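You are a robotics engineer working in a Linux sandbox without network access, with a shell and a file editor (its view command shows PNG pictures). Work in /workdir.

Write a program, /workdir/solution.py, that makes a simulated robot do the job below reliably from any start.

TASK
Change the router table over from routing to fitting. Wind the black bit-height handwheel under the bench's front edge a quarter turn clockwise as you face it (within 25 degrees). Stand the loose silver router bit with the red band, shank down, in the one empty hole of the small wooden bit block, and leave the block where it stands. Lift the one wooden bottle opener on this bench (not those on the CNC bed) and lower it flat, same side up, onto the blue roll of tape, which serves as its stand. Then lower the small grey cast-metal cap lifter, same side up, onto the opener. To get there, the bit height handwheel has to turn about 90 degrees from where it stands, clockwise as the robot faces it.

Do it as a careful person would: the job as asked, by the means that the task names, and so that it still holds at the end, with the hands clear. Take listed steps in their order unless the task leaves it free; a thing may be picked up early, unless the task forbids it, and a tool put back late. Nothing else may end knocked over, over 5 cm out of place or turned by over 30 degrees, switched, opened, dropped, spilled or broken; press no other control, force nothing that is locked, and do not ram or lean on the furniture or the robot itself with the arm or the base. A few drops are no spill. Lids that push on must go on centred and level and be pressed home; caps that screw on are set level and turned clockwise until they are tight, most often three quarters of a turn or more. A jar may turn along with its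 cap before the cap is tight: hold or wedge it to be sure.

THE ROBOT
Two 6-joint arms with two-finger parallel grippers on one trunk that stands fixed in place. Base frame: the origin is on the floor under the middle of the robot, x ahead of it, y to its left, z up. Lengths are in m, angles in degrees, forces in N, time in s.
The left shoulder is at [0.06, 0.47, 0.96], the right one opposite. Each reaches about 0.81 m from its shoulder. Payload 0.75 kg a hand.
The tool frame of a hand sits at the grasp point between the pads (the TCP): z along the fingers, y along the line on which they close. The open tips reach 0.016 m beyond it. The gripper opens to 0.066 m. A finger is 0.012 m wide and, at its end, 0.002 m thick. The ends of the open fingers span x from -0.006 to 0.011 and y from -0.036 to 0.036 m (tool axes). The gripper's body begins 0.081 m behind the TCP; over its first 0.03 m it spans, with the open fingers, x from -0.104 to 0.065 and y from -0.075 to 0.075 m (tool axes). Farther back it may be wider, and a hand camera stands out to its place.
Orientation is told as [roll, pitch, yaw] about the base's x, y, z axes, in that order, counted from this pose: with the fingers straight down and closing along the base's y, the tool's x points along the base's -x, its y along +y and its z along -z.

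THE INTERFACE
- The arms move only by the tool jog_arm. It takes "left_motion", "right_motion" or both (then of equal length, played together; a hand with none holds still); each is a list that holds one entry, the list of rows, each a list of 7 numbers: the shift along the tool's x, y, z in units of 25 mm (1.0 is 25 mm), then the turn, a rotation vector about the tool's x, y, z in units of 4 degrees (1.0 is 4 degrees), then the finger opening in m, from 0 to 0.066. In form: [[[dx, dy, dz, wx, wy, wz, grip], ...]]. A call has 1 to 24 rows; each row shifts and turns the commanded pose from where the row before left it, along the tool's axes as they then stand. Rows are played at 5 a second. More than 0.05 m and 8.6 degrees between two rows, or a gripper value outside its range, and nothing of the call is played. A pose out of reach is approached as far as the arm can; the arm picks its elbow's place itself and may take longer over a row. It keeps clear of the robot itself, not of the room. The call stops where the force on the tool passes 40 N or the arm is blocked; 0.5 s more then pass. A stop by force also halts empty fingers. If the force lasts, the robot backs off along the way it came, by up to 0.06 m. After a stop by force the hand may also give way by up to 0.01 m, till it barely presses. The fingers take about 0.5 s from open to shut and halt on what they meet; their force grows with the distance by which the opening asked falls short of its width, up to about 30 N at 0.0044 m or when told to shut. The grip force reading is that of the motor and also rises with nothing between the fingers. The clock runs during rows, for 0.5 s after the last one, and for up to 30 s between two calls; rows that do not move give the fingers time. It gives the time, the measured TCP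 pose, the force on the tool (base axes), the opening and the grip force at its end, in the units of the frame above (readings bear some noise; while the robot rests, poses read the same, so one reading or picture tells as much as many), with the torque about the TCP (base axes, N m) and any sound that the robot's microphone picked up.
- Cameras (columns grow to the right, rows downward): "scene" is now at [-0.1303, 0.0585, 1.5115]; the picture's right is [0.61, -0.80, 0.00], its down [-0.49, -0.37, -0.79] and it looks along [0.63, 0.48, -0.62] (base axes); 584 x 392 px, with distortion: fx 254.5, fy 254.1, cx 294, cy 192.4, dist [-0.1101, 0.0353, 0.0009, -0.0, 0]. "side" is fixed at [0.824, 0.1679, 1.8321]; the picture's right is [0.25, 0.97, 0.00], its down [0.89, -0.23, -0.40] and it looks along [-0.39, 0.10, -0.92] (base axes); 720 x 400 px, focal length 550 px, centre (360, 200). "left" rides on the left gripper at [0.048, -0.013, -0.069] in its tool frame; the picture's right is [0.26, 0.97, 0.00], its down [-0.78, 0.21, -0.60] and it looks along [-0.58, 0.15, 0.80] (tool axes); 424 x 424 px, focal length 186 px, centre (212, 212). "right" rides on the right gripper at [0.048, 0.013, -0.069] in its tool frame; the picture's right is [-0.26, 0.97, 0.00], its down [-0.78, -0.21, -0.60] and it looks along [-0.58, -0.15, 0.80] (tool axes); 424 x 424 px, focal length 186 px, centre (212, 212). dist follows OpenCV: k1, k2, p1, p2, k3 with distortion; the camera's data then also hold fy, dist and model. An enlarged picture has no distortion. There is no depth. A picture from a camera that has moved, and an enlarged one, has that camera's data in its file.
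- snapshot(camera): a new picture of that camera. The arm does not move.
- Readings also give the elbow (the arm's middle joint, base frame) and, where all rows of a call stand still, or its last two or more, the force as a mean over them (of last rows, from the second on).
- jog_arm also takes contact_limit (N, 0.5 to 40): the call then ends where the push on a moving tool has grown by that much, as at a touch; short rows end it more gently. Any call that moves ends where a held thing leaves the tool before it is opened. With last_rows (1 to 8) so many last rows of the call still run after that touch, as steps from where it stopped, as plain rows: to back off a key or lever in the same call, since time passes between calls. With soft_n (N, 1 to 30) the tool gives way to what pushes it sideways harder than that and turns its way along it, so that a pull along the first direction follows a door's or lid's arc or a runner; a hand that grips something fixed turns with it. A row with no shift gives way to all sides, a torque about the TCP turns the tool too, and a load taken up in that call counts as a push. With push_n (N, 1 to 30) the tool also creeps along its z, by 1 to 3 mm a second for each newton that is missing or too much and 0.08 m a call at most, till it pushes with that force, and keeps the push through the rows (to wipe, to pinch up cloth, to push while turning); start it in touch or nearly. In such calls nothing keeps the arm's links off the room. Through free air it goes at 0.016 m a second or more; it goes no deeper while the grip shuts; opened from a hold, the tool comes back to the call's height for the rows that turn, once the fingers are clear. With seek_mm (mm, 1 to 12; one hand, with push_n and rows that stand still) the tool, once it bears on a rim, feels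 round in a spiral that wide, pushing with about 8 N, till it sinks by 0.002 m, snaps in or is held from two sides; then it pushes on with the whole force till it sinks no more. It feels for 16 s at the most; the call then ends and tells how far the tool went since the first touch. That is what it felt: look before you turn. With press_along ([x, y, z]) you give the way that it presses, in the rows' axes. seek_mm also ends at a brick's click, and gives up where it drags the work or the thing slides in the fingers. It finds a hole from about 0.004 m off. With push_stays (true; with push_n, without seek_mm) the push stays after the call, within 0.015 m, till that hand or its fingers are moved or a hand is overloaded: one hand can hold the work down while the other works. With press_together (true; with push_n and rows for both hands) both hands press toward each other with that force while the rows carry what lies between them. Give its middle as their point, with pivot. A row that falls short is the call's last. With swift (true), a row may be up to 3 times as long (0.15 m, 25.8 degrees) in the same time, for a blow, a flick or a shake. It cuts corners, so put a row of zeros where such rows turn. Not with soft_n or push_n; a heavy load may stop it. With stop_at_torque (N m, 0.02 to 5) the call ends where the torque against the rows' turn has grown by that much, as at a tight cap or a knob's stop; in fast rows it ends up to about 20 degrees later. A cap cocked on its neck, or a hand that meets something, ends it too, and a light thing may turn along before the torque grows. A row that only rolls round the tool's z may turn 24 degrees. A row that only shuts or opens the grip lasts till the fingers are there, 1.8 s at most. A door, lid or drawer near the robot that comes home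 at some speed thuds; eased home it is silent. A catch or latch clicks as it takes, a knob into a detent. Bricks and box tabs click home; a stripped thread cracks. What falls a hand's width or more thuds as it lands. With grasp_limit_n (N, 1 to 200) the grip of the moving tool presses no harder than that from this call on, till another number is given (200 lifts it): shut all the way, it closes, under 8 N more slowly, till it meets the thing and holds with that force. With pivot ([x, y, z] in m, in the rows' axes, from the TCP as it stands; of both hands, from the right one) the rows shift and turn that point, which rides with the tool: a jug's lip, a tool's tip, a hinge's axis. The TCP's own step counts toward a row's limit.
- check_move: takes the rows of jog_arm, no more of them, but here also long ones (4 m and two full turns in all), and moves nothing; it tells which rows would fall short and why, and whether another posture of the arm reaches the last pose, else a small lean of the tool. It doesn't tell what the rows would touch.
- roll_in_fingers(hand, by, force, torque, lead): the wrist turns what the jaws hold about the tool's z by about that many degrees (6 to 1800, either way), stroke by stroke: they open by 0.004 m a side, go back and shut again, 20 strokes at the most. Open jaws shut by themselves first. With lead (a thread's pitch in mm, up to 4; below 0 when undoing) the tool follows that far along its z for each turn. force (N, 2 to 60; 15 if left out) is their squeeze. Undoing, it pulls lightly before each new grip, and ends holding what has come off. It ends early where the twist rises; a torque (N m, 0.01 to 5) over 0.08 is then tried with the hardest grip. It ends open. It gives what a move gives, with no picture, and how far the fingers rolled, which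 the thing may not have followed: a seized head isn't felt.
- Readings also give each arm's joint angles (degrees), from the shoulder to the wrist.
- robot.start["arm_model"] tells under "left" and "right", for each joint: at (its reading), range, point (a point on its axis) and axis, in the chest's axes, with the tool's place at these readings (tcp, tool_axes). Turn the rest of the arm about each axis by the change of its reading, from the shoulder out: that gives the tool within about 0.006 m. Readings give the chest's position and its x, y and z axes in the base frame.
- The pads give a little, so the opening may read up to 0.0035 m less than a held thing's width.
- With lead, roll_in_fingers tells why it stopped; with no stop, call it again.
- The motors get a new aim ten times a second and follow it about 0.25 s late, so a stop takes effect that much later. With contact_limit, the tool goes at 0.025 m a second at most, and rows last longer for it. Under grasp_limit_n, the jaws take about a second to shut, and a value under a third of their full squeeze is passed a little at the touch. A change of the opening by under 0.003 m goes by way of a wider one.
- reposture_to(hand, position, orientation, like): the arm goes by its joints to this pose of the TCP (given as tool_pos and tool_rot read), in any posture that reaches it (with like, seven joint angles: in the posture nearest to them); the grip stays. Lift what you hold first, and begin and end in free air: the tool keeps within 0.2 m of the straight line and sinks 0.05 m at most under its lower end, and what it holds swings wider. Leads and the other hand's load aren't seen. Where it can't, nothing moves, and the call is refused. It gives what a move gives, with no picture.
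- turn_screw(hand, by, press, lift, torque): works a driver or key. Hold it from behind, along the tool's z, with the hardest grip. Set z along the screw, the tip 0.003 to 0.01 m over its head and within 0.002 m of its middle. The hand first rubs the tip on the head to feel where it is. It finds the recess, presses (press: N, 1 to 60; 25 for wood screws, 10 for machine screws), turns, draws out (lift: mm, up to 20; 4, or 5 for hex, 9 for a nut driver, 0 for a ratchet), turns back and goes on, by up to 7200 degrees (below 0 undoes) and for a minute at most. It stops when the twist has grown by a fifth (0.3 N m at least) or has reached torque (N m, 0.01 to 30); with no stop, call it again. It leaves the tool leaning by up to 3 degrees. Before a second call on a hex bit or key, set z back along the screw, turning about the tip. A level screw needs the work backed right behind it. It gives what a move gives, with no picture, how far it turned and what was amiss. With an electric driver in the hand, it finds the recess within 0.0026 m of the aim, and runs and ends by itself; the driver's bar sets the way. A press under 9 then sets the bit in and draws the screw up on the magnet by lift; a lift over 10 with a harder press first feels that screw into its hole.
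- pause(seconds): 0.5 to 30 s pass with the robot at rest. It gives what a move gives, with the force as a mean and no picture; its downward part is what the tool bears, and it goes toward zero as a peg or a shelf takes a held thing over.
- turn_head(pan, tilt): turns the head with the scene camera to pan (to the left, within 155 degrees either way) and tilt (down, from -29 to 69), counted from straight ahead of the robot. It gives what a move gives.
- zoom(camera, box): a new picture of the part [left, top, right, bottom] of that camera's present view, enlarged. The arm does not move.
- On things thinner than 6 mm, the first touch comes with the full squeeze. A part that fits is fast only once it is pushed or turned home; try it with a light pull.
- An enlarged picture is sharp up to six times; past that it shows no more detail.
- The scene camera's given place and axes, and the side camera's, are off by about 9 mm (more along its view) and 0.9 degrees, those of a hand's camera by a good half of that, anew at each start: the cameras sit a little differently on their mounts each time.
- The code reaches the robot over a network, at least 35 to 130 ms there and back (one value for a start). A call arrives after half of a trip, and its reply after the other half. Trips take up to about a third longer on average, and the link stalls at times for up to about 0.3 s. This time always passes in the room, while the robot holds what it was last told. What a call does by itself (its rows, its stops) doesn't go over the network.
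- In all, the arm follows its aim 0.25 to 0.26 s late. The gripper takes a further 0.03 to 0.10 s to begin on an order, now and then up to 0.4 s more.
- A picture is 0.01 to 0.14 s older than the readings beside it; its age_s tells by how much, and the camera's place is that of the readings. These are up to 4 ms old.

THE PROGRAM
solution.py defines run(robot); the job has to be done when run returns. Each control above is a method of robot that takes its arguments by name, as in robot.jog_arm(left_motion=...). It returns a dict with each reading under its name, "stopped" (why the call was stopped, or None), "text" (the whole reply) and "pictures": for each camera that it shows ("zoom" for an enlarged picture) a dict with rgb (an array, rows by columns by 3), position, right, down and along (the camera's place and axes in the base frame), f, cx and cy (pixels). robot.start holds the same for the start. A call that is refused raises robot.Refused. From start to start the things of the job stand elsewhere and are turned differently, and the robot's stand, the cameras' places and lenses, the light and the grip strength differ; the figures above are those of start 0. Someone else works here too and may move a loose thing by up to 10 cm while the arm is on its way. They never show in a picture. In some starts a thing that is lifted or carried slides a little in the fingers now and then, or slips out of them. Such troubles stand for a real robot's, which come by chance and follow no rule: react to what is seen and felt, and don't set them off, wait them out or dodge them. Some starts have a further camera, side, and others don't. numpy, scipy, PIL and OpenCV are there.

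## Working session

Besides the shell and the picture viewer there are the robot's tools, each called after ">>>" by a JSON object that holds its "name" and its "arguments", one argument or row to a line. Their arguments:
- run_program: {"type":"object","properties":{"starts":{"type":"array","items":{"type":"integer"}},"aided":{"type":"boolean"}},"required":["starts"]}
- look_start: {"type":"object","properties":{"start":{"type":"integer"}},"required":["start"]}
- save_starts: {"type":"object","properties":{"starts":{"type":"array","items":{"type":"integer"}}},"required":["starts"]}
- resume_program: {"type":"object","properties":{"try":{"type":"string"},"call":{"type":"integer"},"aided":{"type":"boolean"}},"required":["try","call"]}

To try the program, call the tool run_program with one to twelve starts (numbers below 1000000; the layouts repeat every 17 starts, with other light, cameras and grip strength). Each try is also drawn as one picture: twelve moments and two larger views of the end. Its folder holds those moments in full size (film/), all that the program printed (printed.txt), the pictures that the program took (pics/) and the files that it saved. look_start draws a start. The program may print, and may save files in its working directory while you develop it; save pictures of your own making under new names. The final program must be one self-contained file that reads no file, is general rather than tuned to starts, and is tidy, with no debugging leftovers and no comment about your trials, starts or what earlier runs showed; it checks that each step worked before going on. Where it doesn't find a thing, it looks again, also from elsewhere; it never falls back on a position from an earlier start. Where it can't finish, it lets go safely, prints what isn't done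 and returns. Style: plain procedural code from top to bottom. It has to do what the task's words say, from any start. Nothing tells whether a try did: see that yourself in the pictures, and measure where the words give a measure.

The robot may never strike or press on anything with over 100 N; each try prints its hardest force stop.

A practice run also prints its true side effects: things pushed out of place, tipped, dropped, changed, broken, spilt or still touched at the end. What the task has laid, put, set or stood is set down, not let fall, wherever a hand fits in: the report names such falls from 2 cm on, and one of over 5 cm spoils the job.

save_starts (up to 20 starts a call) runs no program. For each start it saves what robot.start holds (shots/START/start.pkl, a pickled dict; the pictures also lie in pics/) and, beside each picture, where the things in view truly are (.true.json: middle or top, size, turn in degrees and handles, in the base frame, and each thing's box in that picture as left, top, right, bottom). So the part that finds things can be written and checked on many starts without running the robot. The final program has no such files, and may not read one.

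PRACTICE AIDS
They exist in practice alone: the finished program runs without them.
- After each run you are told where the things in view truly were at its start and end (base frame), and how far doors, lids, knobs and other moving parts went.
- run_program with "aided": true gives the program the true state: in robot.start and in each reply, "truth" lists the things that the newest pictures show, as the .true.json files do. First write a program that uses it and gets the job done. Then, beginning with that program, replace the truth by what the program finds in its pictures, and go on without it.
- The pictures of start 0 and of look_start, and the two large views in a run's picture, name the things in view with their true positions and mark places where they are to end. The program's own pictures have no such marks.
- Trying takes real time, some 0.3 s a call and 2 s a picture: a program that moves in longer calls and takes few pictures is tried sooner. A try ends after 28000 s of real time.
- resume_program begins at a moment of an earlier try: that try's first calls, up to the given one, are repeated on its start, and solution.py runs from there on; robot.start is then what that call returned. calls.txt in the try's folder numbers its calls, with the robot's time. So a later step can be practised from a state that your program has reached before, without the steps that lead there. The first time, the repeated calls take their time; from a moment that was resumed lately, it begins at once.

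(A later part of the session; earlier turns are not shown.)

>>> {"name": "run_program", "arguments": {
  "starts": [6804,6806,6809,6810,6814,170004,170006,170009,170010,170014,170011,170008]
}}

```text
start 6804: the program ran to its end; ended at 394 s after 312 calls; force stops 0; side effects: none; picture: runs/042_start6804/film.png
truly, at the start (base frame, m): bit height handwheel middle [0.425, -0.21, 0.749], turned to -0.0 degrees (shut 0.0, open 360.0); straight bit middle [0.522, 0.093, 0.834], turned 90.0 degrees; fourth bit hole top [0.57, -0.026, 0.838], turned 0.0 degrees; rounded bottle opener middle [0.5, 0.36, 0.839], turned -90.0 degrees; masking tape middle [0.661, 0.271, 0.842], turned -92.0 degrees; cast cap lifter middle [0.628, 0.157, 0.841], turned 175.0 degrees; end mill middle [0.57, 0.046, 0.871], turned 0.0 degrees; v-groove bit middle [0.57, 0.022, 0.869], turned 0.0 degrees; ball-nose bit middle [0.57, -0.002, 0.871], turned 0.0 degrees; bit block middle [0.57, 0.01, 0.845], turned -90.0 degrees
truly, at the end (base frame, m): bit height handwheel middle [0.425, -0.214, 0.745], turned to 83.5 degrees (shut 0.0, open 360.0); straight bit middle [0.57, -0.024, 0.87], turned 94.0 degrees; fourth bit hole top [0.57, -0.024, 0.838], turned 0.0 degrees; rounded bottle opener middle [0.661, 0.27, 0.864], turned -40.0 degrees; masking tape middle [0.661, 0.271, 0.842], turned -92.0 degrees; cast cap lifter middle [0.665, 0.064, 0.841], turned 176.0 degrees
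truly, parts that move: bit height handwheel turns from 0 (shut) to 360 (open) degrees: -0 at the start, -0 to 83.5 on the way, 83.5 at the end; router switch turns from 0 (shut) to 30 (open) degrees: -0 at the start, -0 to -0 on the way, -0 at the end; infeed featherboard knob turns from 0 (shut) to 180 (open) degrees: 0 at the start, 0 to 0 on the way, 0 at the end; infeed featherboard slides from 0 (shut) to 22 (open) mm: 0 at the start, 0 to 0 on the way, 0 at the end; guide bearing turns from 0 (shut) to 360 (open) degrees: 0 at the start, 0 to 0 on the way, 0 at the end; round-over bit turns from 0 (shut) to 360 (open) degrees: 0 at the start, 0 to 0 on the way, 0 at the end; router lift slides from -18 (shut) to 3 (open) mm: -0 at the start, -0 to 0.7 on the way, 0.7 at the end; outfeed featherboard knob turns from 0 (shut) to 180 (open) degrees: 0 at the start, 0 to 0 on the way, 0 at the end
Not seen done: laying the cap lifter on the opener

start 6806: the program ran to its end; ended at 412 s after 310 calls; force stops 0; side effects: none; picture: runs/042_start6806/film.png
truly, at the start (base frame, m): bit height handwheel middle [0.325, -0.21, 0.749], turned to -0.0 degrees (shut 0.0, open 360.0); straight bit middle [0.422, 0.093, 0.834], turned 90.0 degrees; fourth bit hole top [0.47, -0.026, 0.838], turned 0.0 degrees; rounded bottle opener middle [0.4, 0.36, 0.839], turned -90.0 degrees; masking tape middle [0.541, 0.295, 0.842], turned -90.0 degrees; cast cap lifter middle [0.541, 0.154, 0.841], turned 29.0 degrees; ball-nose bit middle [0.47, -0.002, 0.871], turned 0.0 degrees; v-groove bit middle [0.47, 0.022, 0.869], turned 0.0 degrees; bit block middle [0.47, 0.01, 0.845], turned -90.0 degrees; end mill middle [0.47, 0.046, 0.871], turned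 0.0 degrees
truly, at the end (base frame, m): bit height handwheel middle [0.325, -0.214, 0.745], turned to 91.6 degrees (shut 0.0, open 360.0); straight bit middle [0.47, -0.026, 0.87], turned 112.0 degrees; fourth bit hole top [0.47, -0.026, 0.838], turned 0.0 degrees; rounded bottle opener middle [0.547, 0.294, 0.864], turned 8.0 degrees; masking tape middle [0.541, 0.295, 0.842], turned -90.0 degrees; cast cap lifter middle [0.549, 0.294, 0.885], turned 29.0 degrees
truly, parts that move: bit height handwheel turns from 0 (shut) to 360 (open) degrees: -0 at the start, -0 to 91.6 on the way, 91.6 at the end; infeed featherboard knob turns from 0 (shut) to 180 (open) degrees: 0 at the start, 0 to 0 on the way, 0 at the end; infeed featherboard slides from 0 (shut) to 22 (open) mm: 0 at the start, 0 to 0 on the way, 0 at the end; round-over bit turns from 0 (shut) to 360 (open) degrees: 0 at the start, 0 to 0 on the way, 0 at the end; router switch turns from 0 (shut) to 30 (open) degrees: -0 at the start, -0 to -0 on the way, -0 at the end; sander switch slides from 0 (shut) to 14 (open) mm: 0 at the start, 0 to 0 on the way, 0 at the end; outfeed featherboard knob turns from 0 (shut) to 180 (open) degrees: 0 at the start, 0 to 0 on the way, 0 at the end; outfeed featherboard slides from 0 (shut) to 22 (open) mm: 0 at the start, 0 to 0 on the way, 0 at the end
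The job is done.

start 6809: the program ran to its end; ended at 319 s after 244 calls; force stops 0; side effects: none; picture: runs/042_start6809/film.png
truly, at the start (base frame, m): bit height handwheel middle [0.525, -0.81, 0.749], turned to -0.0 degrees (shut 0.0, open 360.0); straight bit middle [0.622, -0.507, 0.834], turned 90.0 degrees; fourth bit hole top [0.67, -0.626, 0.838], turned 0.0 degrees; rounded bottle opener middle [0.671, -0.15, 0.839], turned 2.0 degrees; masking tape middle [0.62, -0.303, 0.842], turned 6.0 degrees; cast cap lifter middle [0.734, -0.433, 0.841], turned 103.0 degrees
truly, at the end (base frame, m): bit height handwheel middle [0.525, -0.814, 0.745], turned to 91.5 degrees (shut 0.0, open 360.0); straight bit middle [0.669, -0.623, 0.87], turned 73.0 degrees; fourth bit hole top [0.67, -0.624, 0.838], turned 0.0 degrees; rounded bottle opener middle [0.62, -0.302, 0.864], turned 23.0 degrees; masking tape middle [0.62, -0.303, 0.842], turned 6.0 degrees; cast cap lifter middle [0.62, -0.301, 0.885], turned 102.0 degrees
truly, parts that move: bit height handwheel turns from 0 (shut) to 360 (open) degrees: -0 at the start, -0 to 91.5 on the way, 91.5 at the end; round-over bit turns from 0 (shut) to 360 (open) degrees: 0 at the start, 0 to 0 on the way, 0 at the end; outfeed featherboard knob turns from 0 (shut) to 180 (open) degrees: 0 at the start, 0 to 0 on the way, 0 at the end; outfeed featherboard slides from 0 (shut) to 22 (open) mm: 0 at the start, 0 to 0 on the way, 0 at the end; router fence slides from 0 (shut) to 113 (open) mm: 0 at the start, 0 to 0 on the way, 0 at the end; infeed featherboard knob turns from 0 (shut) to 180 (open) degrees: 0 at the start, 0 to 0 on the way, 0 at the end; guide bearing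 turns from 0 (shut) to 360 (open) degrees: 0 at the start, 0 to 0 on the way, 0 at the end; infeed featherboard slides from 0 (shut) to 22 (open) mm: 0 at the start, 0 to 0 on the way, 0 at the end
The job is done.

start 6810: the program ran to its end; ended at 720 s after 484 calls; force stops 0; side effects: none; picture: runs/042_start6810/film.png
truly, at the start (base frame, m): bit height handwheel middle [0.425, -0.31, 0.749], turned to -0.0 degrees (shut 0.0, open 360.0); straight bit middle [0.522, -0.007, 0.834], turned 90.0 degrees; fourth bit hole top [0.57, -0.126, 0.838], turned 0.0 degrees; rounded bottle opener middle [0.47, 0.268, 0.839], turned 93.0 degrees; masking tape middle [0.649, 0.288, 0.842], turned 53.0 degrees; cast cap lifter middle [0.614, 0.09, 0.841], turned -174.0 degrees; v-groove bit middle [0.57, -0.078, 0.869], turned 0.0 degrees; ball-nose bit middle [0.57, -0.102, 0.871], turned 0.0 degrees; end mill middle [0.57, -0.054, 0.871], turned 0.0 degrees; bit block middle [0.57, -0.09, 0.845], turned -90.0 degrees
truly, at the end (base frame, m): bit height handwheel middle [0.425, -0.314, 0.745], turned to 89.0 degrees (shut 0.0, open 360.0); straight bit middle [0.569, -0.126, 0.87], turned 157.0 degrees; fourth bit hole top [0.569, -0.127, 0.838], turned -1.0 degrees; rounded bottle opener middle [0.651, 0.287, 0.864], turned 43.0 degrees; masking tape middle [0.649, 0.288, 0.842], turned 53.0 degrees; cast cap lifter middle [0.653, 0.288, 0.885], turned -164.0 degrees
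truly, parts that move: bit height handwheel turns from 0 (shut) to 360 (open) degrees: -0 at the start, -0 to 89 on the way, 89 at the end; infeed featherboard knob turns from 0 (shut) to 180 (open) degrees: 0 at the start, 0 to 0 on the way, 0 at the end; round-over bit turns from 0 (shut) to 360 (open) degrees: 0 at the start, 0 to 0 on the way, 0 at the end; infeed featherboard slides from 0 (shut) to 22 (open) mm: 0 at the start, 0 to 0 on the way, 0 at the end; router switch turns from 0 (shut) to 30 (open) degrees: -0 at the start, -0 to -0 on the way, -0 at the end; sander switch slides from 0 (shut) to 14 (open) mm: 0 at the start, 0 to 0 on the way, 0 at the end; guide bearing turns from 0 (shut) to 360 (open) degrees: 0 at the start, 0 to 0 on the way, 0 at the end; router fence slides from 0 (shut) to 113 (open) mm: 0 at the start, 0 to 0 on the way, 0 at the end
The job is done.

start 6814: the program ran to its end; ended at 384 s after 262 calls; force stops 0; side effects: none; picture: runs/042_start6814/film.png
truly, at the start (base frame, m): bit height handwheel middle [0.375, -0.26, 0.749], turned to -0.0 degrees (shut 0.0, open 360.0); straight bit middle [0.472, 0.043, 0.834], turned 90.0 degrees; fourth bit hole top [0.52, -0.076, 0.838], turned 0.0 degrees; rounded bottle opener middle [0.442, 0.338, 0.839], turned -89.0 degrees; masking tape middle [0.591, 0.245, 0.842], turned -90.0 degrees; cast cap lifter middle [0.586, 0.096, 0.841], turned 69.0 degrees; v-groove bit middle [0.52, -0.028, 0.869], turned 0.0 degrees; ball-nose bit middle [0.52, -0.052, 0.871], turned 0.0 degrees; end mill middle [0.52, -0.004, 0.871], turned 0.0 degrees; bit block middle [0.52, -0.04, 0.845], turned -90.0 degrees
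truly, at the end (base frame, m): bit height handwheel middle [0.375, -0.264, 0.745], turned to 92.9 degrees (shut 0.0, open 360.0); straight bit middle [0.519, -0.075, 0.87], turned 113.0 degrees; fourth bit hole top [0.519, -0.076, 0.838], turned -1.0 degrees; rounded bottle opener middle [0.594, 0.244, 0.864], turned -10.0 degrees; masking tape middle [0.591, 0.245, 0.842], turned -90.0 degrees; cast cap lifter middle [0.595, 0.246, 0.885], turned 69.0 degrees
truly, parts that move: bit height handwheel turns from 0 (shut) to 360 (open) degrees: -0 at the start, -0 to 92.9 on the way, 92.9 at the end; infeed featherboard knob turns from 0 (shut) to 180 (open) degrees: 0 at the start, 0 to 0 on the way, 0 at the end; router switch turns from 0 (shut) to 30 (open) degrees: -0 at the start, -0 to -0 on the way, -0 at the end; infeed featherboard slides from 0 (shut) to 22 (open) mm: 0 at the start, 0 to 0 on the way, 0 at the end; round-over bit turns from 0 (shut) to 360 (open) degrees: 0 at the start, 0 to 0 on the way, 0 at the end; sander switch slides from 0 (shut) to 14 (open) mm: 0 at the start, 0 to 0 on the way, 0 at the end; infeed fence knob turns from 0 (shut) to 180 (open) degrees: 0 at the start, 0 to 0 on the way, 0 at the end; outfeed featherboard knob turns from 0 (shut) to 180 (open) degrees: 0 at the start, 0 to 0 on the way, 0 at the end
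The job is done.

start 170004: the program ran to its end; ended at 381 s after 265 calls; force stops 0; side effects: none; picture: runs/042_start170004/film.png
truly, at the start (base frame, m): bit height handwheel middle [0.425, -0.21, 0.749], turned to -0.0 degrees (shut 0.0, open 360.0); straight bit middle [0.522, 0.092, 0.834], turned 90.0 degrees; fourth bit hole top [0.57, -0.026, 0.838], turned 0.0 degrees; rounded bottle opener middle [0.5, 0.36, 0.839], turned -90.0 degrees; masking tape middle [0.661, 0.271, 0.842], turned -93.0 degrees; cast cap lifter middle [0.628, 0.157, 0.841], turned 175.0 degrees; v-groove bit middle [0.57, 0.022, 0.869], turned 0.0 degrees; ball-nose bit middle [0.57, -0.002, 0.871], turned 0.0 degrees; end mill middle [0.57, 0.046, 0.871], turned 0.0 degrees; bit block middle [0.57, 0.01, 0.845], turned -90.0 degrees
truly, at the end (base frame, m): bit height handwheel middle [0.425, -0.214, 0.745], turned to 88.9 degrees (shut 0.0, open 360.0); straight bit middle [0.57, -0.026, 0.87], turned 92.0 degrees; fourth bit hole top [0.57, -0.026, 0.838], turned 0.0 degrees; rounded bottle opener middle [0.663, 0.27, 0.864], turned 10.0 degrees; masking tape middle [0.661, 0.271, 0.842], turned -93.0 degrees; cast cap lifter middle [0.664, 0.269, 0.885], turned 175.0 degrees
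truly, parts that move: bit height handwheel turns from 0 (shut) to 360 (open) degrees: -0 at the start, -0 to 88.9 on the way, 88.9 at the end; router switch turns from 0 (shut) to 30 (open) degrees: -0 at the start, -0 to -0 on the way, -0 at the end; infeed featherboard knob turns from 0 (shut) to 180 (open) degrees: 0 at the start, 0 to 0 on the way, 0 at the end; sander switch slides from 0 (shut) to 14 (open) mm: 0 at the start, 0 to 0 on the way, 0 at the end; infeed featherboard slides from 0 (shut) to 22 (open) mm: 0 at the start, 0 to 0 on the way, 0 at the end; round-over bit turns from 0 (shut) to 360 (open) degrees: 0 at the start, 0 to 0 on the way, 0 at the end; guide bearing turns from 0 (shut) to 360 (open) degrees: 0 at the start, 0 to 0 on the way, 0 at the end; outfeed featherboard knob turns from 0 (shut) to 180 (open) degrees: 0 at the start, 0 to 0 on the way, 0 at the end
The job is done.

start 170006: the program ran to its end; ended at 350 s after 254 calls; force stops 0; side effects: none; picture: runs/042_start170006/film.png
truly, at the start (base frame, m): bit height handwheel middle [0.325, -0.21, 0.749], turned to -0.0 degrees (shut 0.0, open 360.0); straight bit middle [0.422, 0.093, 0.834], turned 90.0 degrees; fourth bit hole top [0.47, -0.026, 0.838], turned 0.0 degrees; rounded bottle opener middle [0.4, 0.36, 0.839], turned -90.0 degrees; masking tape middle [0.541, 0.295, 0.842], turned -90.0 degrees; cast cap lifter middle [0.541, 0.154, 0.841], turned 29.0 degrees; v-groove bit middle [0.47, 0.022, 0.869], turned 0.0 degrees; ball-nose bit middle [0.47, -0.002, 0.871], turned 0.0 degrees; end mill middle [0.47, 0.046, 0.871], turned 0.0 degrees; bit block middle [0.47, 0.01, 0.845], turned -90.0 degrees; guide bearing middle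 [0.725, 0.03, 0.84], turned to 0.0 degrees (shut 0.0, open 360.0); round-over bit middle [0.725, 0.03, 0.826], turned to 0.0 degrees (shut 0.0, open 360.0)
truly, at the end (base frame, m): bit height handwheel middle [0.325, -0.214, 0.745], turned to 88.6 degrees (shut 0.0, open 360.0); straight bit middle [0.47, -0.027, 0.87], turned 112.0 degrees; fourth bit hole top [0.47, -0.027, 0.838], turned 0.0 degrees; rounded bottle opener middle [0.544, 0.294, 0.864], turned 0.0 degrees; masking tape middle [0.541, 0.295, 0.842], turned -90.0 degrees; cast cap lifter middle [0.545, 0.293, 0.885], turned 28.0 degrees
truly, parts that move: bit height handwheel turns from 0 (shut) to 360 (open) degrees: -0 at the start, -0 to 88.6 on the way, 88.6 at the end; guide bearing turns from 0 (shut) to 360 (open) degrees: 0 at the start, 0 to 0 on the way, 0 at the end; round-over bit turns from 0 (shut) to 360 (open) degrees: 0 at the start, 0 to 0 on the way, 0 at the end; infeed featherboard knob turns from 0 (shut) to 180 (open) degrees: 0 at the start, 0 to 0 on the way, 0 at the end; router switch turns from 0 (shut) to 30 (open) degrees: -0 at the start, -0 to -0 on the way, -0 at the end; infeed featherboard slides from 0 (shut) to 22 (open) mm: 0 at the start, 0 to 0 on the way, 0 at the end; sander switch slides from 0 (shut) to 14 (open) mm: 0 at the start, 0 to 0 on the way, 0 at the end; outfeed featherboard knob turns from 0 (shut) to 180 (open) degrees: 0 at the start, 0 to 0 on the way, 0 at the end
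The job is done.

start 170009: the program ran to its end; ended at 401 s after 320 calls; force stops 0; side effects: none; picture: runs/042_start170009/film.png
truly, at the start (base frame, m): bit height handwheel middle [0.525, -0.81, 0.749], turned to -0.0 degrees (shut 0.0, open 360.0); straight bit middle [0.622, -0.508, 0.834], turned 90.0 degrees; fourth bit hole top [0.67, -0.626, 0.838], turned 0.0 degrees; rounded bottle opener middle [0.671, -0.15, 0.839], turned 2.0 degrees; masking tape middle [0.62, -0.303, 0.842], turned 6.0 degrees; cast cap lifter middle [0.734, -0.433, 0.841], turned 103.0 degrees; end mill middle [0.67, -0.554, 0.871], turned 0.0 degrees; v-groove bit middle [0.67, -0.578, 0.869], turned 0.0 degrees; ball-nose bit middle [0.67, -0.602, 0.871], turned 0.0 degrees; bit block middle [0.67, -0.59, 0.845], turned -90.0 degrees
truly, at the end (base frame, m): bit height handwheel middle [0.525, -0.814, 0.745], turned to 91.4 degrees (shut 0.0, open 360.0); straight bit middle [0.668, -0.626, 0.87], turned 67.0 degrees; fourth bit hole top [0.668, -0.626, 0.838], turned -1.0 degrees; rounded bottle opener middle [0.624, -0.302, 0.864], turned 22.0 degrees; masking tape middle [0.62, -0.303, 0.842], turned 6.0 degrees; cast cap lifter middle [0.625, -0.303, 0.885], turned 75.0 degrees
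truly, parts that move: bit height handwheel turns from 0 (shut) to 360 (open) degrees: -0 at the start, -0 to 91.4 on the way, 91.4 at the end; round-over bit turns from 0 (shut) to 360 (open) degrees: 0 at the start, 0 to 0 on the way, 0 at the end; outfeed featherboard knob turns from 0 (shut) to 180 (open) degrees: 0 at the start, 0 to 0 on the way, 0 at the end; outfeed featherboard slides from 0 (shut) to 22 (open) mm: 0 at the start, 0 to 0 on the way, 0 at the end; router fence slides from 0 (shut) to 113 (open) mm: 0 at the start, 0 to 0 on the way, 0 at the end; infeed featherboard knob turns from 0 (shut) to 180 (open) degrees: 0 at the start, 0 to 0 on the way, 0 at the end; guide bearing turns from 0 (shut) to 360 (open) degrees: 0 at the start, 0 to 0 on the way, 0 at the end; infeed featherboard slides from 0 (shut) to 22 (open) mm: 0 at the start, 0 to 0 on the way, 0 at the end
The job is done.

start 170010: the program ran to its end; ended at 481 s after 322 calls; force stops 0; side effects: none; picture: runs/042_start170010/film.png
truly, at the start (base frame, m): bit height handwheel middle [0.425, -0.31, 0.749], turned to -0.0 degrees (shut 0.0, open 360.0); straight bit middle [0.522, -0.008, 0.834], turned 90.0 degrees; fourth bit hole top [0.57, -0.126, 0.838], turned 0.0 degrees; rounded bottle opener middle [0.47, 0.268, 0.839], turned 93.0 degrees; masking tape middle [0.649, 0.288, 0.842], turned 53.0 degrees; cast cap lifter middle [0.614, 0.09, 0.841], turned -174.0 degrees; end mill middle [0.57, -0.054, 0.871], turned 0.0 degrees; v-groove bit middle [0.57, -0.078, 0.869], turned 0.0 degrees; ball-nose bit middle [0.57, -0.102, 0.871], turned 0.0 degrees; bit block middle [0.57, -0.09, 0.845], turned -90.0 degrees
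truly, at the end (base frame, m): bit height handwheel middle [0.425, -0.314, 0.745], turned to 90.6 degrees (shut 0.0, open 360.0); straight bit middle [0.568, -0.127, 0.87], turned 112.0 degrees; fourth bit hole top [0.569, -0.126, 0.838], turned -1.0 degrees; rounded bottle opener middle [0.65, 0.286, 0.864], turned 34.0 degrees; masking tape middle [0.649, 0.288, 0.842], turned 53.0 degrees; cast cap lifter middle [0.652, 0.286, 0.885], turned -163.0 degrees
truly, parts that move: bit height handwheel turns from 0 (shut) to 360 (open) degrees: -0 at the start, -0 to 90.6 on the way, 90.6 at the end; infeed featherboard knob turns from 0 (shut) to 180 (open) degrees: 0 at the start, 0 to 0 on the way, 0 at the end; guide bearing turns from 0 (shut) to 360 (open) degrees: 0 at the start, 0 to 0 on the way, 0 at the end; round-over bit turns from 0 (shut) to 360 (open) degrees: 0 at the start, 0 to 0 on the way, 0 at the end; infeed featherboard slides from 0 (shut) to 22 (open) mm: 0 at the start, 0 to 0 on the way, 0 at the end; router switch turns from 0 (shut) to 30 (open) degrees: -0 at the start, -0 to -0 on the way, -0 at the end; sander switch slides from 0 (shut) to 14 (open) mm: 0 at the start, 0 to 0 on the way, 0 at the end; router fence slides from 0 (shut) to 113 (open) mm: 0 at the start, 0 to 0 on the way, 0 at the end
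The job is done.

start 170014: the program ran to its end; ended at 416 s after 309 calls; force stops 0; side effects: none; picture: runs/042_start170014/film.png
truly, at the start (base frame, m): bit height handwheel middle [0.375, -0.26, 0.749], turned to -0.0 degrees (shut 0.0, open 360.0); straight bit middle [0.472, 0.043, 0.834], turned 90.0 degrees; fourth bit hole top [0.52, -0.076, 0.838], turned 0.0 degrees; rounded bottle opener middle [0.442, 0.338, 0.839], turned -89.0 degrees; masking tape middle [0.591, 0.245, 0.842], turned -90.0 degrees; cast cap lifter middle [0.586, 0.096, 0.841], turned 69.0 degrees; ball-nose bit middle [0.52, -0.052, 0.871], turned 0.0 degrees; v-groove bit middle [0.52, -0.028, 0.869], turned 0.0 degrees; end mill middle [0.52, -0.004, 0.871], turned 0.0 degrees; bit block middle [0.52, -0.04, 0.845], turned -90.0 degrees
truly, at the end (base frame, m): bit height handwheel middle [0.375, -0.264, 0.745], turned to 88.8 degrees (shut 0.0, open 360.0); straight bit middle [0.519, -0.076, 0.87], turned -112.0 degrees; fourth bit hole top [0.519, -0.077, 0.838], turned 0.0 degrees; rounded bottle opener middle [0.593, 0.244, 0.864], turned 1.0 degrees; masking tape middle [0.591, 0.245, 0.842], turned -90.0 degrees; cast cap lifter middle [0.593, 0.244, 0.885], turned 69.0 degrees
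truly, parts that move: bit height handwheel turns from 0 (shut) to 360 (open) degrees: -0 at the start, -0 to 88.8 on the way, 88.8 at the end; infeed featherboard knob turns from 0 (shut) to 180 (open) degrees: 0 at the start, 0 to 0 on the way, 0 at the end; infeed featherboard slides from 0 (shut) to 22 (open) mm: 0 at the start, 0 to 0 on the way, 0 at the end; round-over bit turns from 0 (shut) to 360 (open) degrees: 0 at the start, 0 to 0 on the way, 0 at the end; router switch turns from 0 (shut) to 30 (open) degrees: -0 at the start, -0 to -0 on the way, -0 at the end; sander switch slides from 0 (shut) to 14 (open) mm: 0 at the start, 0 to 0 on the way, 0 at the end; router fence slides from 0 (shut) to 113 (open) mm: 0 at the start, 0 to 0 on the way, 0 at the end; outfeed featherboard knob turns from 0 (shut) to 180 (open) degrees: 0 at the start, 0 to 0 on the way, 0 at the end
The job is done.

start 170011: the program ran to its end; ended at 383 s after 266 calls; force stops 1, the hardest at 40 N; side effects: none; picture: runs/042_start170011/film.png
truly, at the start (base frame, m): bit height handwheel middle [0.525, -0.01, 0.749], turned to -0.0 degrees (shut 0.0, open 360.0); straight bit middle [0.622, 0.292, 0.834], turned 90.0 degrees; fourth bit hole top [0.67, 0.174, 0.838], turned 0.0 degrees; rounded bottle opener middle [0.564, 0.569, 0.839], turned 89.0 degrees; masking tape middle [0.737, 0.564, 0.842], turned 10.0 degrees; cast cap lifter middle [0.645, 0.365, 0.841], turned -160.0 degrees; end mill middle [0.67, 0.246, 0.871], turned 0.0 degrees; v-groove bit middle [0.67, 0.222, 0.869], turned 0.0 degrees; ball-nose bit middle [0.67, 0.198, 0.871], turned 0.0 degrees
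truly, at the end (base frame, m): bit height handwheel middle [0.525, -0.014, 0.745], turned to 92.7 degrees (shut 0.0, open 360.0); straight bit middle [0.667, 0.173, 0.87], turned 35.0 degrees; fourth bit hole top [0.667, 0.173, 0.838], turned -2.0 degrees; rounded bottle opener middle [0.739, 0.562, 0.864], turned 39.0 degrees; masking tape middle [0.737, 0.564, 0.842], turned 10.0 degrees; cast cap lifter middle [0.741, 0.562, 0.885], turned -159.0 degrees
truly, parts that move: bit height handwheel turns from 0 (shut) to 360 (open) degrees: -0 at the start, -0 to 92.7 on the way, 92.7 at the end; outfeed featherboard knob turns from 0 (shut) to 180 (open) degrees: 0 at the start, 0 to 0 on the way, 0 at the end; round-over bit turns from 0 (shut) to 360 (open) degrees: 0 at the start, 0 to 0 on the way, 0 at the end; outfeed featherboard slides from 0 (shut) to 22 (open) mm: 0 at the start, 0 to 0 on the way, 0 at the end; infeed featherboard knob turns from 0 (shut) to 180 (open) degrees: 0 at the start, 0 to 0 on the way, 0 at the end; router fence slides from 0 (shut) to 113 (open) mm: 0 at the start, 0 to 0 on the way, 0 at the end; infeed featherboard slides from 0 (shut) to 22 (open) mm: 0 at the start, 0 to 0 on the way, 0 at the end; guide bearing turns from 0 (shut) to 360 (open) degrees: 0 at the start, 0 to 0 on the way, 0 at the end
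The job is done.

start 170008: the program ran to its end; ended at 502 s after 337 calls; force stops 0; side effects: none; picture: runs/042_start170008/film.png
truly, at the start (base frame, m): bit height handwheel middle [0.425, -0.21, 0.749], turned to -0.0 degrees (shut 0.0, open 360.0); straight bit middle [0.522, 0.092, 0.834], turned 90.0 degrees; fourth bit hole top [0.57, -0.026, 0.838], turned 0.0 degrees; rounded bottle opener middle [0.526, 0.472, 0.839], turned -178.0 degrees; masking tape middle [0.641, 0.295, 0.842], turned -90.0 degrees; cast cap lifter middle [0.539, 0.16, 0.841], turned -98.0 degrees; v-groove bit middle [0.57, 0.022, 0.869], turned 0.0 degrees; ball-nose bit middle [0.57, -0.002, 0.871], turned 0.0 degrees; end mill middle [0.57, 0.046, 0.871], turned 0.0 degrees; bit block middle [0.57, 0.01, 0.845], turned -90.0 degrees
truly, at the end (base frame, m): bit height handwheel middle [0.425, -0.214, 0.745], turned to 85.8 degrees (shut 0.0, open 360.0); straight bit middle [0.569, -0.028, 0.87], turned 91.0 degrees; fourth bit hole top [0.569, -0.028, 0.838], turned -1.0 degrees; rounded bottle opener middle [0.643, 0.294, 0.864], turned -58.0 degrees; masking tape middle [0.641, 0.295, 0.842], turned -90.0 degrees; cast cap lifter middle [0.642, 0.293, 0.885], turned -58.0 degrees
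truly, parts that move: bit height handwheel turns from 0 (shut) to 360 (open) degrees: -0 at the start, -0 to 85.8 on the way, 85.8 at the end; outfeed featherboard knob turns from 0 (shut) to 180 (open) degrees: 0 at the start, 0 to 0 on the way, 0 at the end; round-over bit turns from 0 (shut) to 360 (open) degrees: 0 at the start, 0 to 0 on the way, 0 at the end; outfeed featherboard slides from 0 (shut) to 22 (open) mm: 0 at the start, 0 to 0 on the way, 0 at the end; guide bearing turns from 0 (shut) to 360 (open) degrees: 0 at the start, 0 to 0 on the way, 0 at the end; infeed featherboard knob turns from 0 (shut) to 180 (open) degrees: 0 at the start, 0 to 0 on the way, 0 at the end; router switch turns from 0 (shut) to 30 (open) degrees: -0 at the start, -0 to -0 on the way, -0 at the end; infeed featherboard slides from 0 (shut) to 22 (open) mm: 0 at the start, 0 to 0 on the way, 0 at the end
The job is done.
```

```bash
cd /workdir; python3 dev/dig.py '042*'; grep -n "PLAN\|things {" runs/042_start6804/log.txt | cut -c1-260 | tail -22 | head -10; grep -n "PLAN\|STOP" runs/042_start6810/log.txt | cut -c1-200
```

```text
042_start6804 W bi~ g bi! g tilt3/w8 op! g | tips 7 head 0.94 mount 0.79 wheel 0.98 badlooks 0/23
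042_start6806 W bi~ g bi! g op! op! g tilt4/w50 op~ g op! g li! g tilt5/w20 | tips 3 head 0.94 mount 0.88 wheel 0.99 badlooks 0/29
042_start6809 W bi~ g bi! g op! g li! g | tips 7 head 0.92 mount 0.72 wheel 1.00 badlooks 1/14
042_start6810 W bi~ g [LOST@63] bi~ bi~ g bi~ g bi~ g bi~ g bi~ g bi~ g bi! g op! g tilt6/w50 op~ g op! g li! g | tips 10 head 0.95 mount 0.77 wheel 0.91 badlooks 0/31
042_start6814 W bi~ g bi! g op! g li! g tilt5/w20 | tips 5 head 0.95 mount 0.85 wheel 0.93 badlooks 0/27
042_start170004 W bi~ g bi! g op! g li! g | tips 4 head 0.93 mount 0.81 wheel 0.99 badlooks 0/21
042_start170006 W bi~ g bi! g op! g li! g tilt6/w19 | tips 4 head 0.94 mount 0.84 wheel 1.00 badlooks 0/28
042_start170008 W bi~ g bi! g op~ g op! g li! g | tips 10 head 0.94 mount 0.82 wheel 0.99 badlooks 0/38
042_start170009 W bi~ g bi! g op! g li! g [LOST@226] li~ g li! g | tips 12 head 0.93 mount 0.60 wheel 1.00 badlooks 1/32
042_start170010 W bi~ g bi! g op! op! g tilt6/w50 op~ g op! g li! g | tips 6 head 0.96 mount 0.80 wheel 0.82 badlooks 0/24
042_start170011 [FORCE@3] W bi~ g bi! g op! g li! g | tips 7 head 0.94 mount 0.88 wheel 0.94 badlooks 0/21
042_start170014 W bi~ bi~ g [LOST@92] bi~ g bi! g op! op! g li! g tilt8/w19 | tips 3 head 0.95 mount 0.79 wheel 0.99 badlooks 1/28
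41:  54  107.9 PLAN bit carry 0.4773 left (0, -45, 0, 0) [-0.365 -0.11   0.   ] -75 [1.   0.95 1.  ]
87: 108  185.2 things {'tape': (-0.165, 0.2405, 0.0, -1), 'opener': (-0.3253, 0.3295, 0.0, -90), 'block': (-0.2556, -0.0199, 0.0, -90), 'lifter': (-0.1604, 0.0343, 0.0, 176), 'bit': (-0.3656, -0.1094, 0.0, -76)} missing []
88: 108  185.2 PLAN bit place 0.9885 right (0, 30, 0, 0) [-0.2541 -0.0518  0.0469] 70 [1.   0.99 1.  ]
185: 161  270.4 things {'tape': (-0.165, 0.2405, 0.0, -1), 'opener': (-0.3253, 0.3295, 0.0, -90), 'block': (-0.2558, -0.0178, 0.0, -90), 'lifter': (-0.1605, 0.0344, 0.0, 176)} missing []
191: 166  270.4 things {'tape': (-0.165, 0.2405, 0.0, -2), 'opener': (-0.3253, 0.3295, 0.0, -90), 'block': (-0.2556, -0.0178, 0.0, -90), 'lifter': (-0.1605, 0.0344, 0.0, 176)} missing []
192: 166  270.4 PLAN opener place 0.6668 left (0, -32, 0, 0) [-0.165   0.2405  0.025 ] -40 [1.   0.79 1.  ]
236: 220  349.9 things {'tape': (-0.165, 0.2405, 0.0, -2), 'opener': (-0.1644, 0.2395, 0.025, -40), 'block': (-0.2558, -0.0179, 0.0, -90), 'lifter': (-0.1605, 0.0344, 0.0, 176)} missing ['tape']
241: 226  349.9 things {'tape': (-0.165, 0.2405, 0.0, -2), 'opener': (-0.1644, 0.2395, 0.025, -40), 'block': (-0.2556, -0.0178, 0.0, -90), 'lifter': (-0.1605, 0.0344, 0.0, 176)} missing ['tape']
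246: 232  349.9 things {'tape': (-0.165, 0.2405, 0.0, -2), 'opener': (-0.1644, 0.2395, 0.025, -40), 'block': (-0.2558, -0.0179, 0.0, -90), 'lifter': (-0.1605, 0.0344, 0.0, 176)} missing ['tape']
251: 238  349.9 things {'tape': (-0.165, 0.2405, 0.0, -2), 'opener': (-0.1644, 0.2395, 0.025, -40), 'block': (-0.2556, -0.0178, 0.0, -90), 'lifter': (-0.1605, 0.0344, 0.0, 176)} missing ['tape']
39:  49   77.5 PLAN bit carry 0.678 right (0, -45, 0, 0) [-0.235 -0.26   0.   ] -75 [1.   0.95 1.  ]
63:  63  106.5 STOP [ 44.5474  43.8217  55.1965 -37.4881  66.8886  76.7989] 0.2264 ["right joints allow a turn about the tool's z of: [90.0, -250.0]", 'stopped in row 14 (right hand): the held thing l
71:  75  116.3 PLAN bit carry -0.9311 right (180, 40, 0, 0) [-0.235 -0.35   0.   ] 90 [ 1.   -0.07  0.62]
89:  96  144.7 PLAN bit carry -0.9146 right (180, 35, 0, 0) [-0.235 -0.35   0.   ] 90 [ 1.   -0.07  1.  ]
104: 116  183.6 PLAN bit carry -0.2696 right (0, -45, -10, 0) [-0.235 -0.32   0.   ] -75 [1.   0.76 0.99]
121: 138  222.3 PLAN bit carry -0.2722 right (0, -45, -10, 0) [-0.235 -0.32   0.   ] -75 [1.   0.76 0.99]
138: 160  260.5 PLAN bit carry -0.2709 right (0, -45, -10, 0) [-0.235 -0.32   0.   ] -75 [1.   0.76 0.99]
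155: 182  298.4 PLAN bit carry -0.8901 right (180, 30, 0, 0) [-0.235 -0.26   0.   ] -75 [ 1.   -0.07  1.  ]
170: 202  334.6 PLAN bit carry -1.0786 right (180, 40, -10, 0) [-0.235 -0.29   0.   ] -75 [ 1.   -0.07  0.39]
230: 244  388.9 PLAN bit place 0.9885 right (0, 30, 0, 0) [-0.255  -0.0514  0.0469] 90 [1.   0.99 1.  ]
374: 313  476.5 PLAN opener place 0.4291 left (0, -28, -4, 0) [-0.1765  0.3575  0.025 ] 43 [0.76 0.71 1.  ]
408: 352  555.8 PLAN opener swivel 0.5603 left (0, 0, 0, 0) [-0.3682  0.3339 -0.    ] 83 [1.   0.93 0.98]
423: 372  590.9 PLAN opener place 0.6851 left (0, -30, 0, 0) [-0.1765  0.3575  0.025 ] 43 [0.85 0.79 1.  ]
468: 432  660.7 PLAN lifter place 0.6583 left (180, -50, 0, 0) [-0.1746  0.3573  0.044 ] -165 [1. 1. 1.]
```

```bash
cd /workdir; ls dev | tr '\n' ' '; sed -n 63,190p runs/042_start6810/log.txt | grep -v "  match \(tape\|opener\|block\|lifter\)\|white\|legs" | cut -c1-170 | sed 's/things {.tape.*lifter/things lifter/' | head -90
```

```text
b1.py b2.py b3.py b4.py b5.py cb.py cb2.py cb3.py cb4.py debug.py dig.py e1.py e10.py e11.py e12.py e13.py e14.py e15.py e2.py e20.py e21.py e22.py e23.py e24.py e25.py e26.py e3.py e30.py e4.py e5.py e6.py e7.py e8.py e9.py ed.py el.py eye.pkl f1.py f2.py g1.py h1.py h2.py h3.py h4.py h5.py h6.py hand.pkl hand2.pkl hb0.py hb1.py hb2.py hb3.py hb4.py j1.py j2.py kin.py lay.py layouts.py lb.py lb2.py lib.py m0.py mc.py mc2.py mcv.py o1.py o2.py oc.py ow.py pp.py pw.py sh.py stub.py t.py t2.py t3.py t4.py t_b.py t_b2.py t_b3.py t_f.py t_l.py t_l2.py t_l3.py t_m.py t_p.py t_sight.py t_v.py td.py tilts.py tl.py tools.py vis.py w13.py wv.py wv2.py wv3.py wv4.py   63  106.5 STOP [ 44.5474  43.8217  55.1965 -37.4881  66.8886  76.7989] 0.2264 ["right joints allow a turn about the tool's z of: [90.0, -250.0]",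 'stopped in row 14 (ri
  74  116.3   peak 0.7111 [-0.2625  0.007 ]
  75  116.3   refine bit 0.6711 60.0 [-2.4311 -1.2318] 11.5 0.6022
  75  116.3 things lifter': (-0.2109, 0.16, 0.0, -175), 
  75  116.3 PLAN bit carry -0.9311 right (180, 40, 0, 0) [-0.235 -0.35   0.   ] 90 [ 1.   -0.07  0.62]
  78  132.5   move right [-0.3125 -0.0039  0.0596] miss [-0.2503  0.3286  0.6195] [0. 0. 0.]
  80  133.6   look right 75 0.9459 [0.7702 0.345  0.9964] [-0.0263 -0.1627 -0.0221]
  81  133.6   match bit 0.17 0.0 [-0.2862  5.9032  2.3968] [-0.0167 -0.0384  1.0111]
  90  144.7   peak 0.7117 [-0.2625  0.007 ]
  91  144.7   refine bit 0.66 59.2 [-2.4839 -1.2202] 11.5 0.5949
  91  144.7 things lifter': (-0.2109, 0.16, 0.0, -175), 
  96  144.7   refine bit 0.6633 58.4 [-0.0375  0.4942] 8.5 0
  96  144.7 things lifter': (-0.2109, 0.16, 0.0, -175), 
  96  144.7 PLAN bit carry -0.9146 right (180, 35, 0, 0) [-0.235 -0.35   0.   ] 90 [ 1.   -0.07  1.  ]
  99  161.3   move right [-0.3101 -0.0005  0.0603] miss [ 0.5769 -0.0715  2.016 ] [0. 0. 0.]
 101  162.4   look right 54 0.9592 [ 0.0887 -0.0297  0.1551] [-0.0069  0.016   0.005 ]
 102  162.4   match bit 0.17 0.0 [ 1.127   4.8166 -1.0714] [-0.0318  0.0429  1.0146]
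 103  165.2   move right [-0.2959  0.0017  0.0293] miss [-1.6447  0.1404  0.712 ] [0. 0. 0.]
 104  167.3   move right [-0.2959  0.0017  0.0153] miss [-0.7332  0.2539  0.8021] [0. 0. 0.]
 105  168.7 gripped bit 0.0032 22.8
 107  172.6   move right [-0.2961  0.0021  0.0424] miss [-0.6088 -0.0815 -1.1086] [0. 0. 0.]
 116  183.6   refine bit 0.7076 62.4 [ 1.1458 -4.7522] -0.5 0
 116  183.6 things lifter': (-0.2109, 0.16, 0.0, -175), 
 116  183.6 PLAN bit carry -0.2696 right (0, -45, -10, 0) [-0.235 -0.32   0.   ] -75 [1.   0.76 0.99]
 119  197.6   move right [-0.3124  0.0075  0.0629] miss [ 0.7661 -0.4948  0.5723] [0. 0. 0.]
 121  198.7   look right 91 0.7647 [-0.9607  0.3196 -1.3072] [0.0225 0.1562 0.0247]
 122  198.7   match bit 0.32 0.0 [ 0.0146 -3.0787 -2.5809] [ 0.0212  0.4879 -1.3518]
 123  201.3   move right [-0.2948  0.0043  0.0319] miss [-0.6815  0.0595  0.1664] [0. 0. 0.]
 124  203.3   move right [-0.2948  0.0043  0.0179] miss [-0.3061  0.308   2.6285] [0. 0. 0.]
 125  205.4   move right [-0.2948  0.0043  0.0179] miss [0.0746 0.7192 2.4256] [-0.0118  0.1401  0.0113]
 126  207.2   move right [-0.2948  0.0043  0.0179] miss [0.4373 1.7431 1.8295] [-0.0203  0.2376  0.0713]
 127  208.6 gripped bit 0.0028 22.8
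 129  212.6   move right [-0.2945  0.0051  0.0449] miss [-0.3502  0.6922 -1.4052] [0. 0. 0.]
 138  222.3   refine bit 0.7326 59.84 [0.2356 0.9257] 1.5 0
 138  222.3 things lifter': (-0.2109, 0.16, 0.0, -175), 
 138  222.3 PLAN bit carry -0.2722 right (0, -45, -10, 0) [-0.235 -0.32   0.   ] -75 [1.   0.76 0.99]
 141  235.9   move right [-0.3124  0.0068  0.0629] miss [ 0.6529  0.2762 -2.1655] [0. 0. 0.]
 143  237.0   look right 90 0.7229 [-0.0285  0.1113 -0.1764] [-0.0111 -0.0095  0.0022]
 144  237.0   match bit 0.44 0.0 [-1.2506 -2.4792 -2.8386] [ 0.0193 -0.2162 -2.5733]
 145  239.6   move right [-0.2946  0.0042  0.0319] miss [-0.1478 -0.7471  0.0181] [0. 0. 0.]
 146  241.6   move right [-0.2946  0.0042  0.0179] miss [0.1804 0.4378 2.3677] [0. 0. 0.]
 147  243.6   move right [-0.2946  0.0042  0.0179] miss [0.0063 0.1314 2.2064] [ 0.0165  0.1335 -0.0055]
 148  245.4   move right [-0.2946  0.0042  0.0179] miss [-0.2291  0.6678  2.0812] [0.0025 0.2042 0.0813]
 149  246.9 gripped bit 0.0032 22.9
 151  250.7   move right [-0.2951  0.0049  0.0448] miss [ 0.3559  0.9115 -2.6878] [0. 0. 0.]
 160  260.5   refine bit 0.6425 59.52 [0.051  1.3167] 0.5 0
 160  260.5 things lifter': (-0.2109, 0.16, 0.0, -175), 
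 160  260.5 PLAN bit carry -0.2709 right (0, -45, -10, 0) [-0.235 -0.32   0.   ] -75 [1.   0.76 0.99]
 163  274.0   move right [-0.3122  0.0089  0.0629] miss [ 0.1163 -0.6815 -0.1583] [0. 0. 0.]
 165  275.1   look right 90 0.7442 [ 0.0871  0.1357 -0.1866] [ 0.0119 -0.0179 -0.0164]
 166  275.1   match bit 0.49 0.0 [-0.4167 -2.8162 -4.0074] [ 0.0145  0.0368 -1.526 ]
 167  277.7   move right [-0.2945  0.006   0.0319] miss [ 0.4703 -0.9732  0.9183] [0. 0. 0.]
 168  279.7   move right [-0.2945  0.006   0.0179] miss [0.0341 0.1752 2.2828] [0. 0. 0.]
 169  281.6   move right [-0.2945  0.006   0.0179] miss [0.0098 0.6163 1.7902] [0.008  0.0972 0.072 ]
 170  283.4   move right [-0.2945  0.006   0.0179] miss [0.1841 1.05   1.5932] [-0.0096  0.1624  0.1157]
 171  284.8 gripped bit 0.003 23.3
 173  288.6   move right [-0.2943  0.0071  0.0452] miss [-0.9112 -0.192  -3.099 ] [0. 0. 0.]
 182  298.4   refine bit 0.6355 59.84 [0.2032 0.9466] 1.0 0
 182  298.4 things lifter': (-0.2109, 0.16, 0.0, -175), 
 182  298.4 PLAN bit carry -0.8901 right (180, 30, 0, 0) [-0.235 -0.26   0.   ] -75 [ 1.   -0.07  1.  ]
 185  312.7   move right [-0.3058  0.004   0.0609] miss [-0.119  -0.1642 -1.0631] [0. 0. 0.]
 187  313.8   look right 45 1.0 [ 0.786  -0.1491  1.1268] [-0.0084 -0.1123  0.0044]
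 188  313.8   match bit 0.24 0.0 [ 1.0417  2.1997 -1.7164] [-0.0039  0.0403 -1.1029]
 189  316.3   move right [-0.2933  0.0042  0.0299] miss [-0.1581 -0.1806 -0.4881] [0. 0. 0.]
 190  318.4   move right [-0.2933  0.0042  0.0159] miss [-0.1507  0.1916  0.1621] [0. 0. 0.]
 191  319.8 gripped bit 0.0026 23.0
 193  323.9   move right [-0.2931  0.0045  0.0426] miss [-0.924  -1.3197 -4.4379] [0. 0. 0.]
 202  334.6   refine bit 0.6308 60.8 [ 0.5221 -2.9532] -8.0 0
 202  334.6 things lifter': (-0.2109, 0.16, 0.0, -175), 
 202  334.6 PLAN bit carry -1.0786 right (180, 40, -10, 0) [-0.235 -0.29   0.   ] -75 [ 1.   -0.07  0.39]
 205  348.6   move right [-0.3124  0.0033  0.0603] miss [-0.7229 -0.4958  1.3583] [0. 0. 0.]
 207  349.6   look right 124 0.9417 [ 0.0619 -1.3811  0.169 ] [-0.0984  0.026  -0.0705]
 208  349.6   refine bit 0.8381 20.96 [-13.907    7.6317] 0.5 0
 208  349.6   match bit 0.46 1.0 [-2.7772 -1.5093  2.1533] [ 0.0041 -0.0098 -0.3336]
 209  352.4   move right [-0.3099  0.007   0.0293] miss [-1.5598 -0.0402 -1.2042] [0. 0. 0.]
 210  354.5   move right [-0.3099  0.007   0.0153] miss [-0.0307  0.4806  2.0136] [0. 0. 0.]
 211  356.3   move right [-0.3099  0.007   0.0153] miss [0.0409 0.8569 1.7487] [0.0093 0.1077 0.0124]
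 212  358.1   move right [-0.3099  0.007   0.0153] miss [0.316  0.9777 1.6355] [-0.0251  0.1867 -0.0265]
 213  359.5 gripped bit 0.005 23.4
 214  361.6   move right [-0.3093  0.007   0.0316] miss [-0.3917 -0.3858 -1.7575] [0. 0. 0.]
 216  362.7   look right 44 0.6098 [-0.0653  0.1124  0.0374] [ 0.0693 -0.0146  0.0108]
 217  362.7   match bit 0.56 1.0 [ 1.7222  3.3157 -1.3862] [-0.0463  1.2361  5.3115]
 217  362.7   match bit 0.58 1.0 [-1.8645  2.8625  2.4446] [ 0.1659 -2.5398  2.3038]
 217  362.7   match bit 0.54 1.0 [ 0.5043 -0.2962  7.9147] [-0.4081 -8.2357  2.8953]
 217  362.7   match bit 0.62 1.0 [-3.2829  2.0785  1.4594] [-0.1452 -5.7203  3.5238]
 217  362.7   match bit 0.5 1.0 [6.7724 2.5755 1.7939] [0.0017 4.3402 3.0282]
 217  362.7   match bit 0.62 1.0 [1.9795 1.4905 4.1954] [-0.5451 -2.4837  3.3514]
 217  362.7   match bit 0.58 1.0 [1.3887 2.1029 2.3234] [ 0.0885 -0.6916  1.7725]
 217  362.7   match bit 0.75 0.0 [1.3972 0.2101 7.786 ] [-1.3031 -0.1793  3.6075]
 217  362.7   match bit 0.55 1.0 [2.2313 1.051  7.0706] [ 0.7095 -8.2277  1.6873]
```

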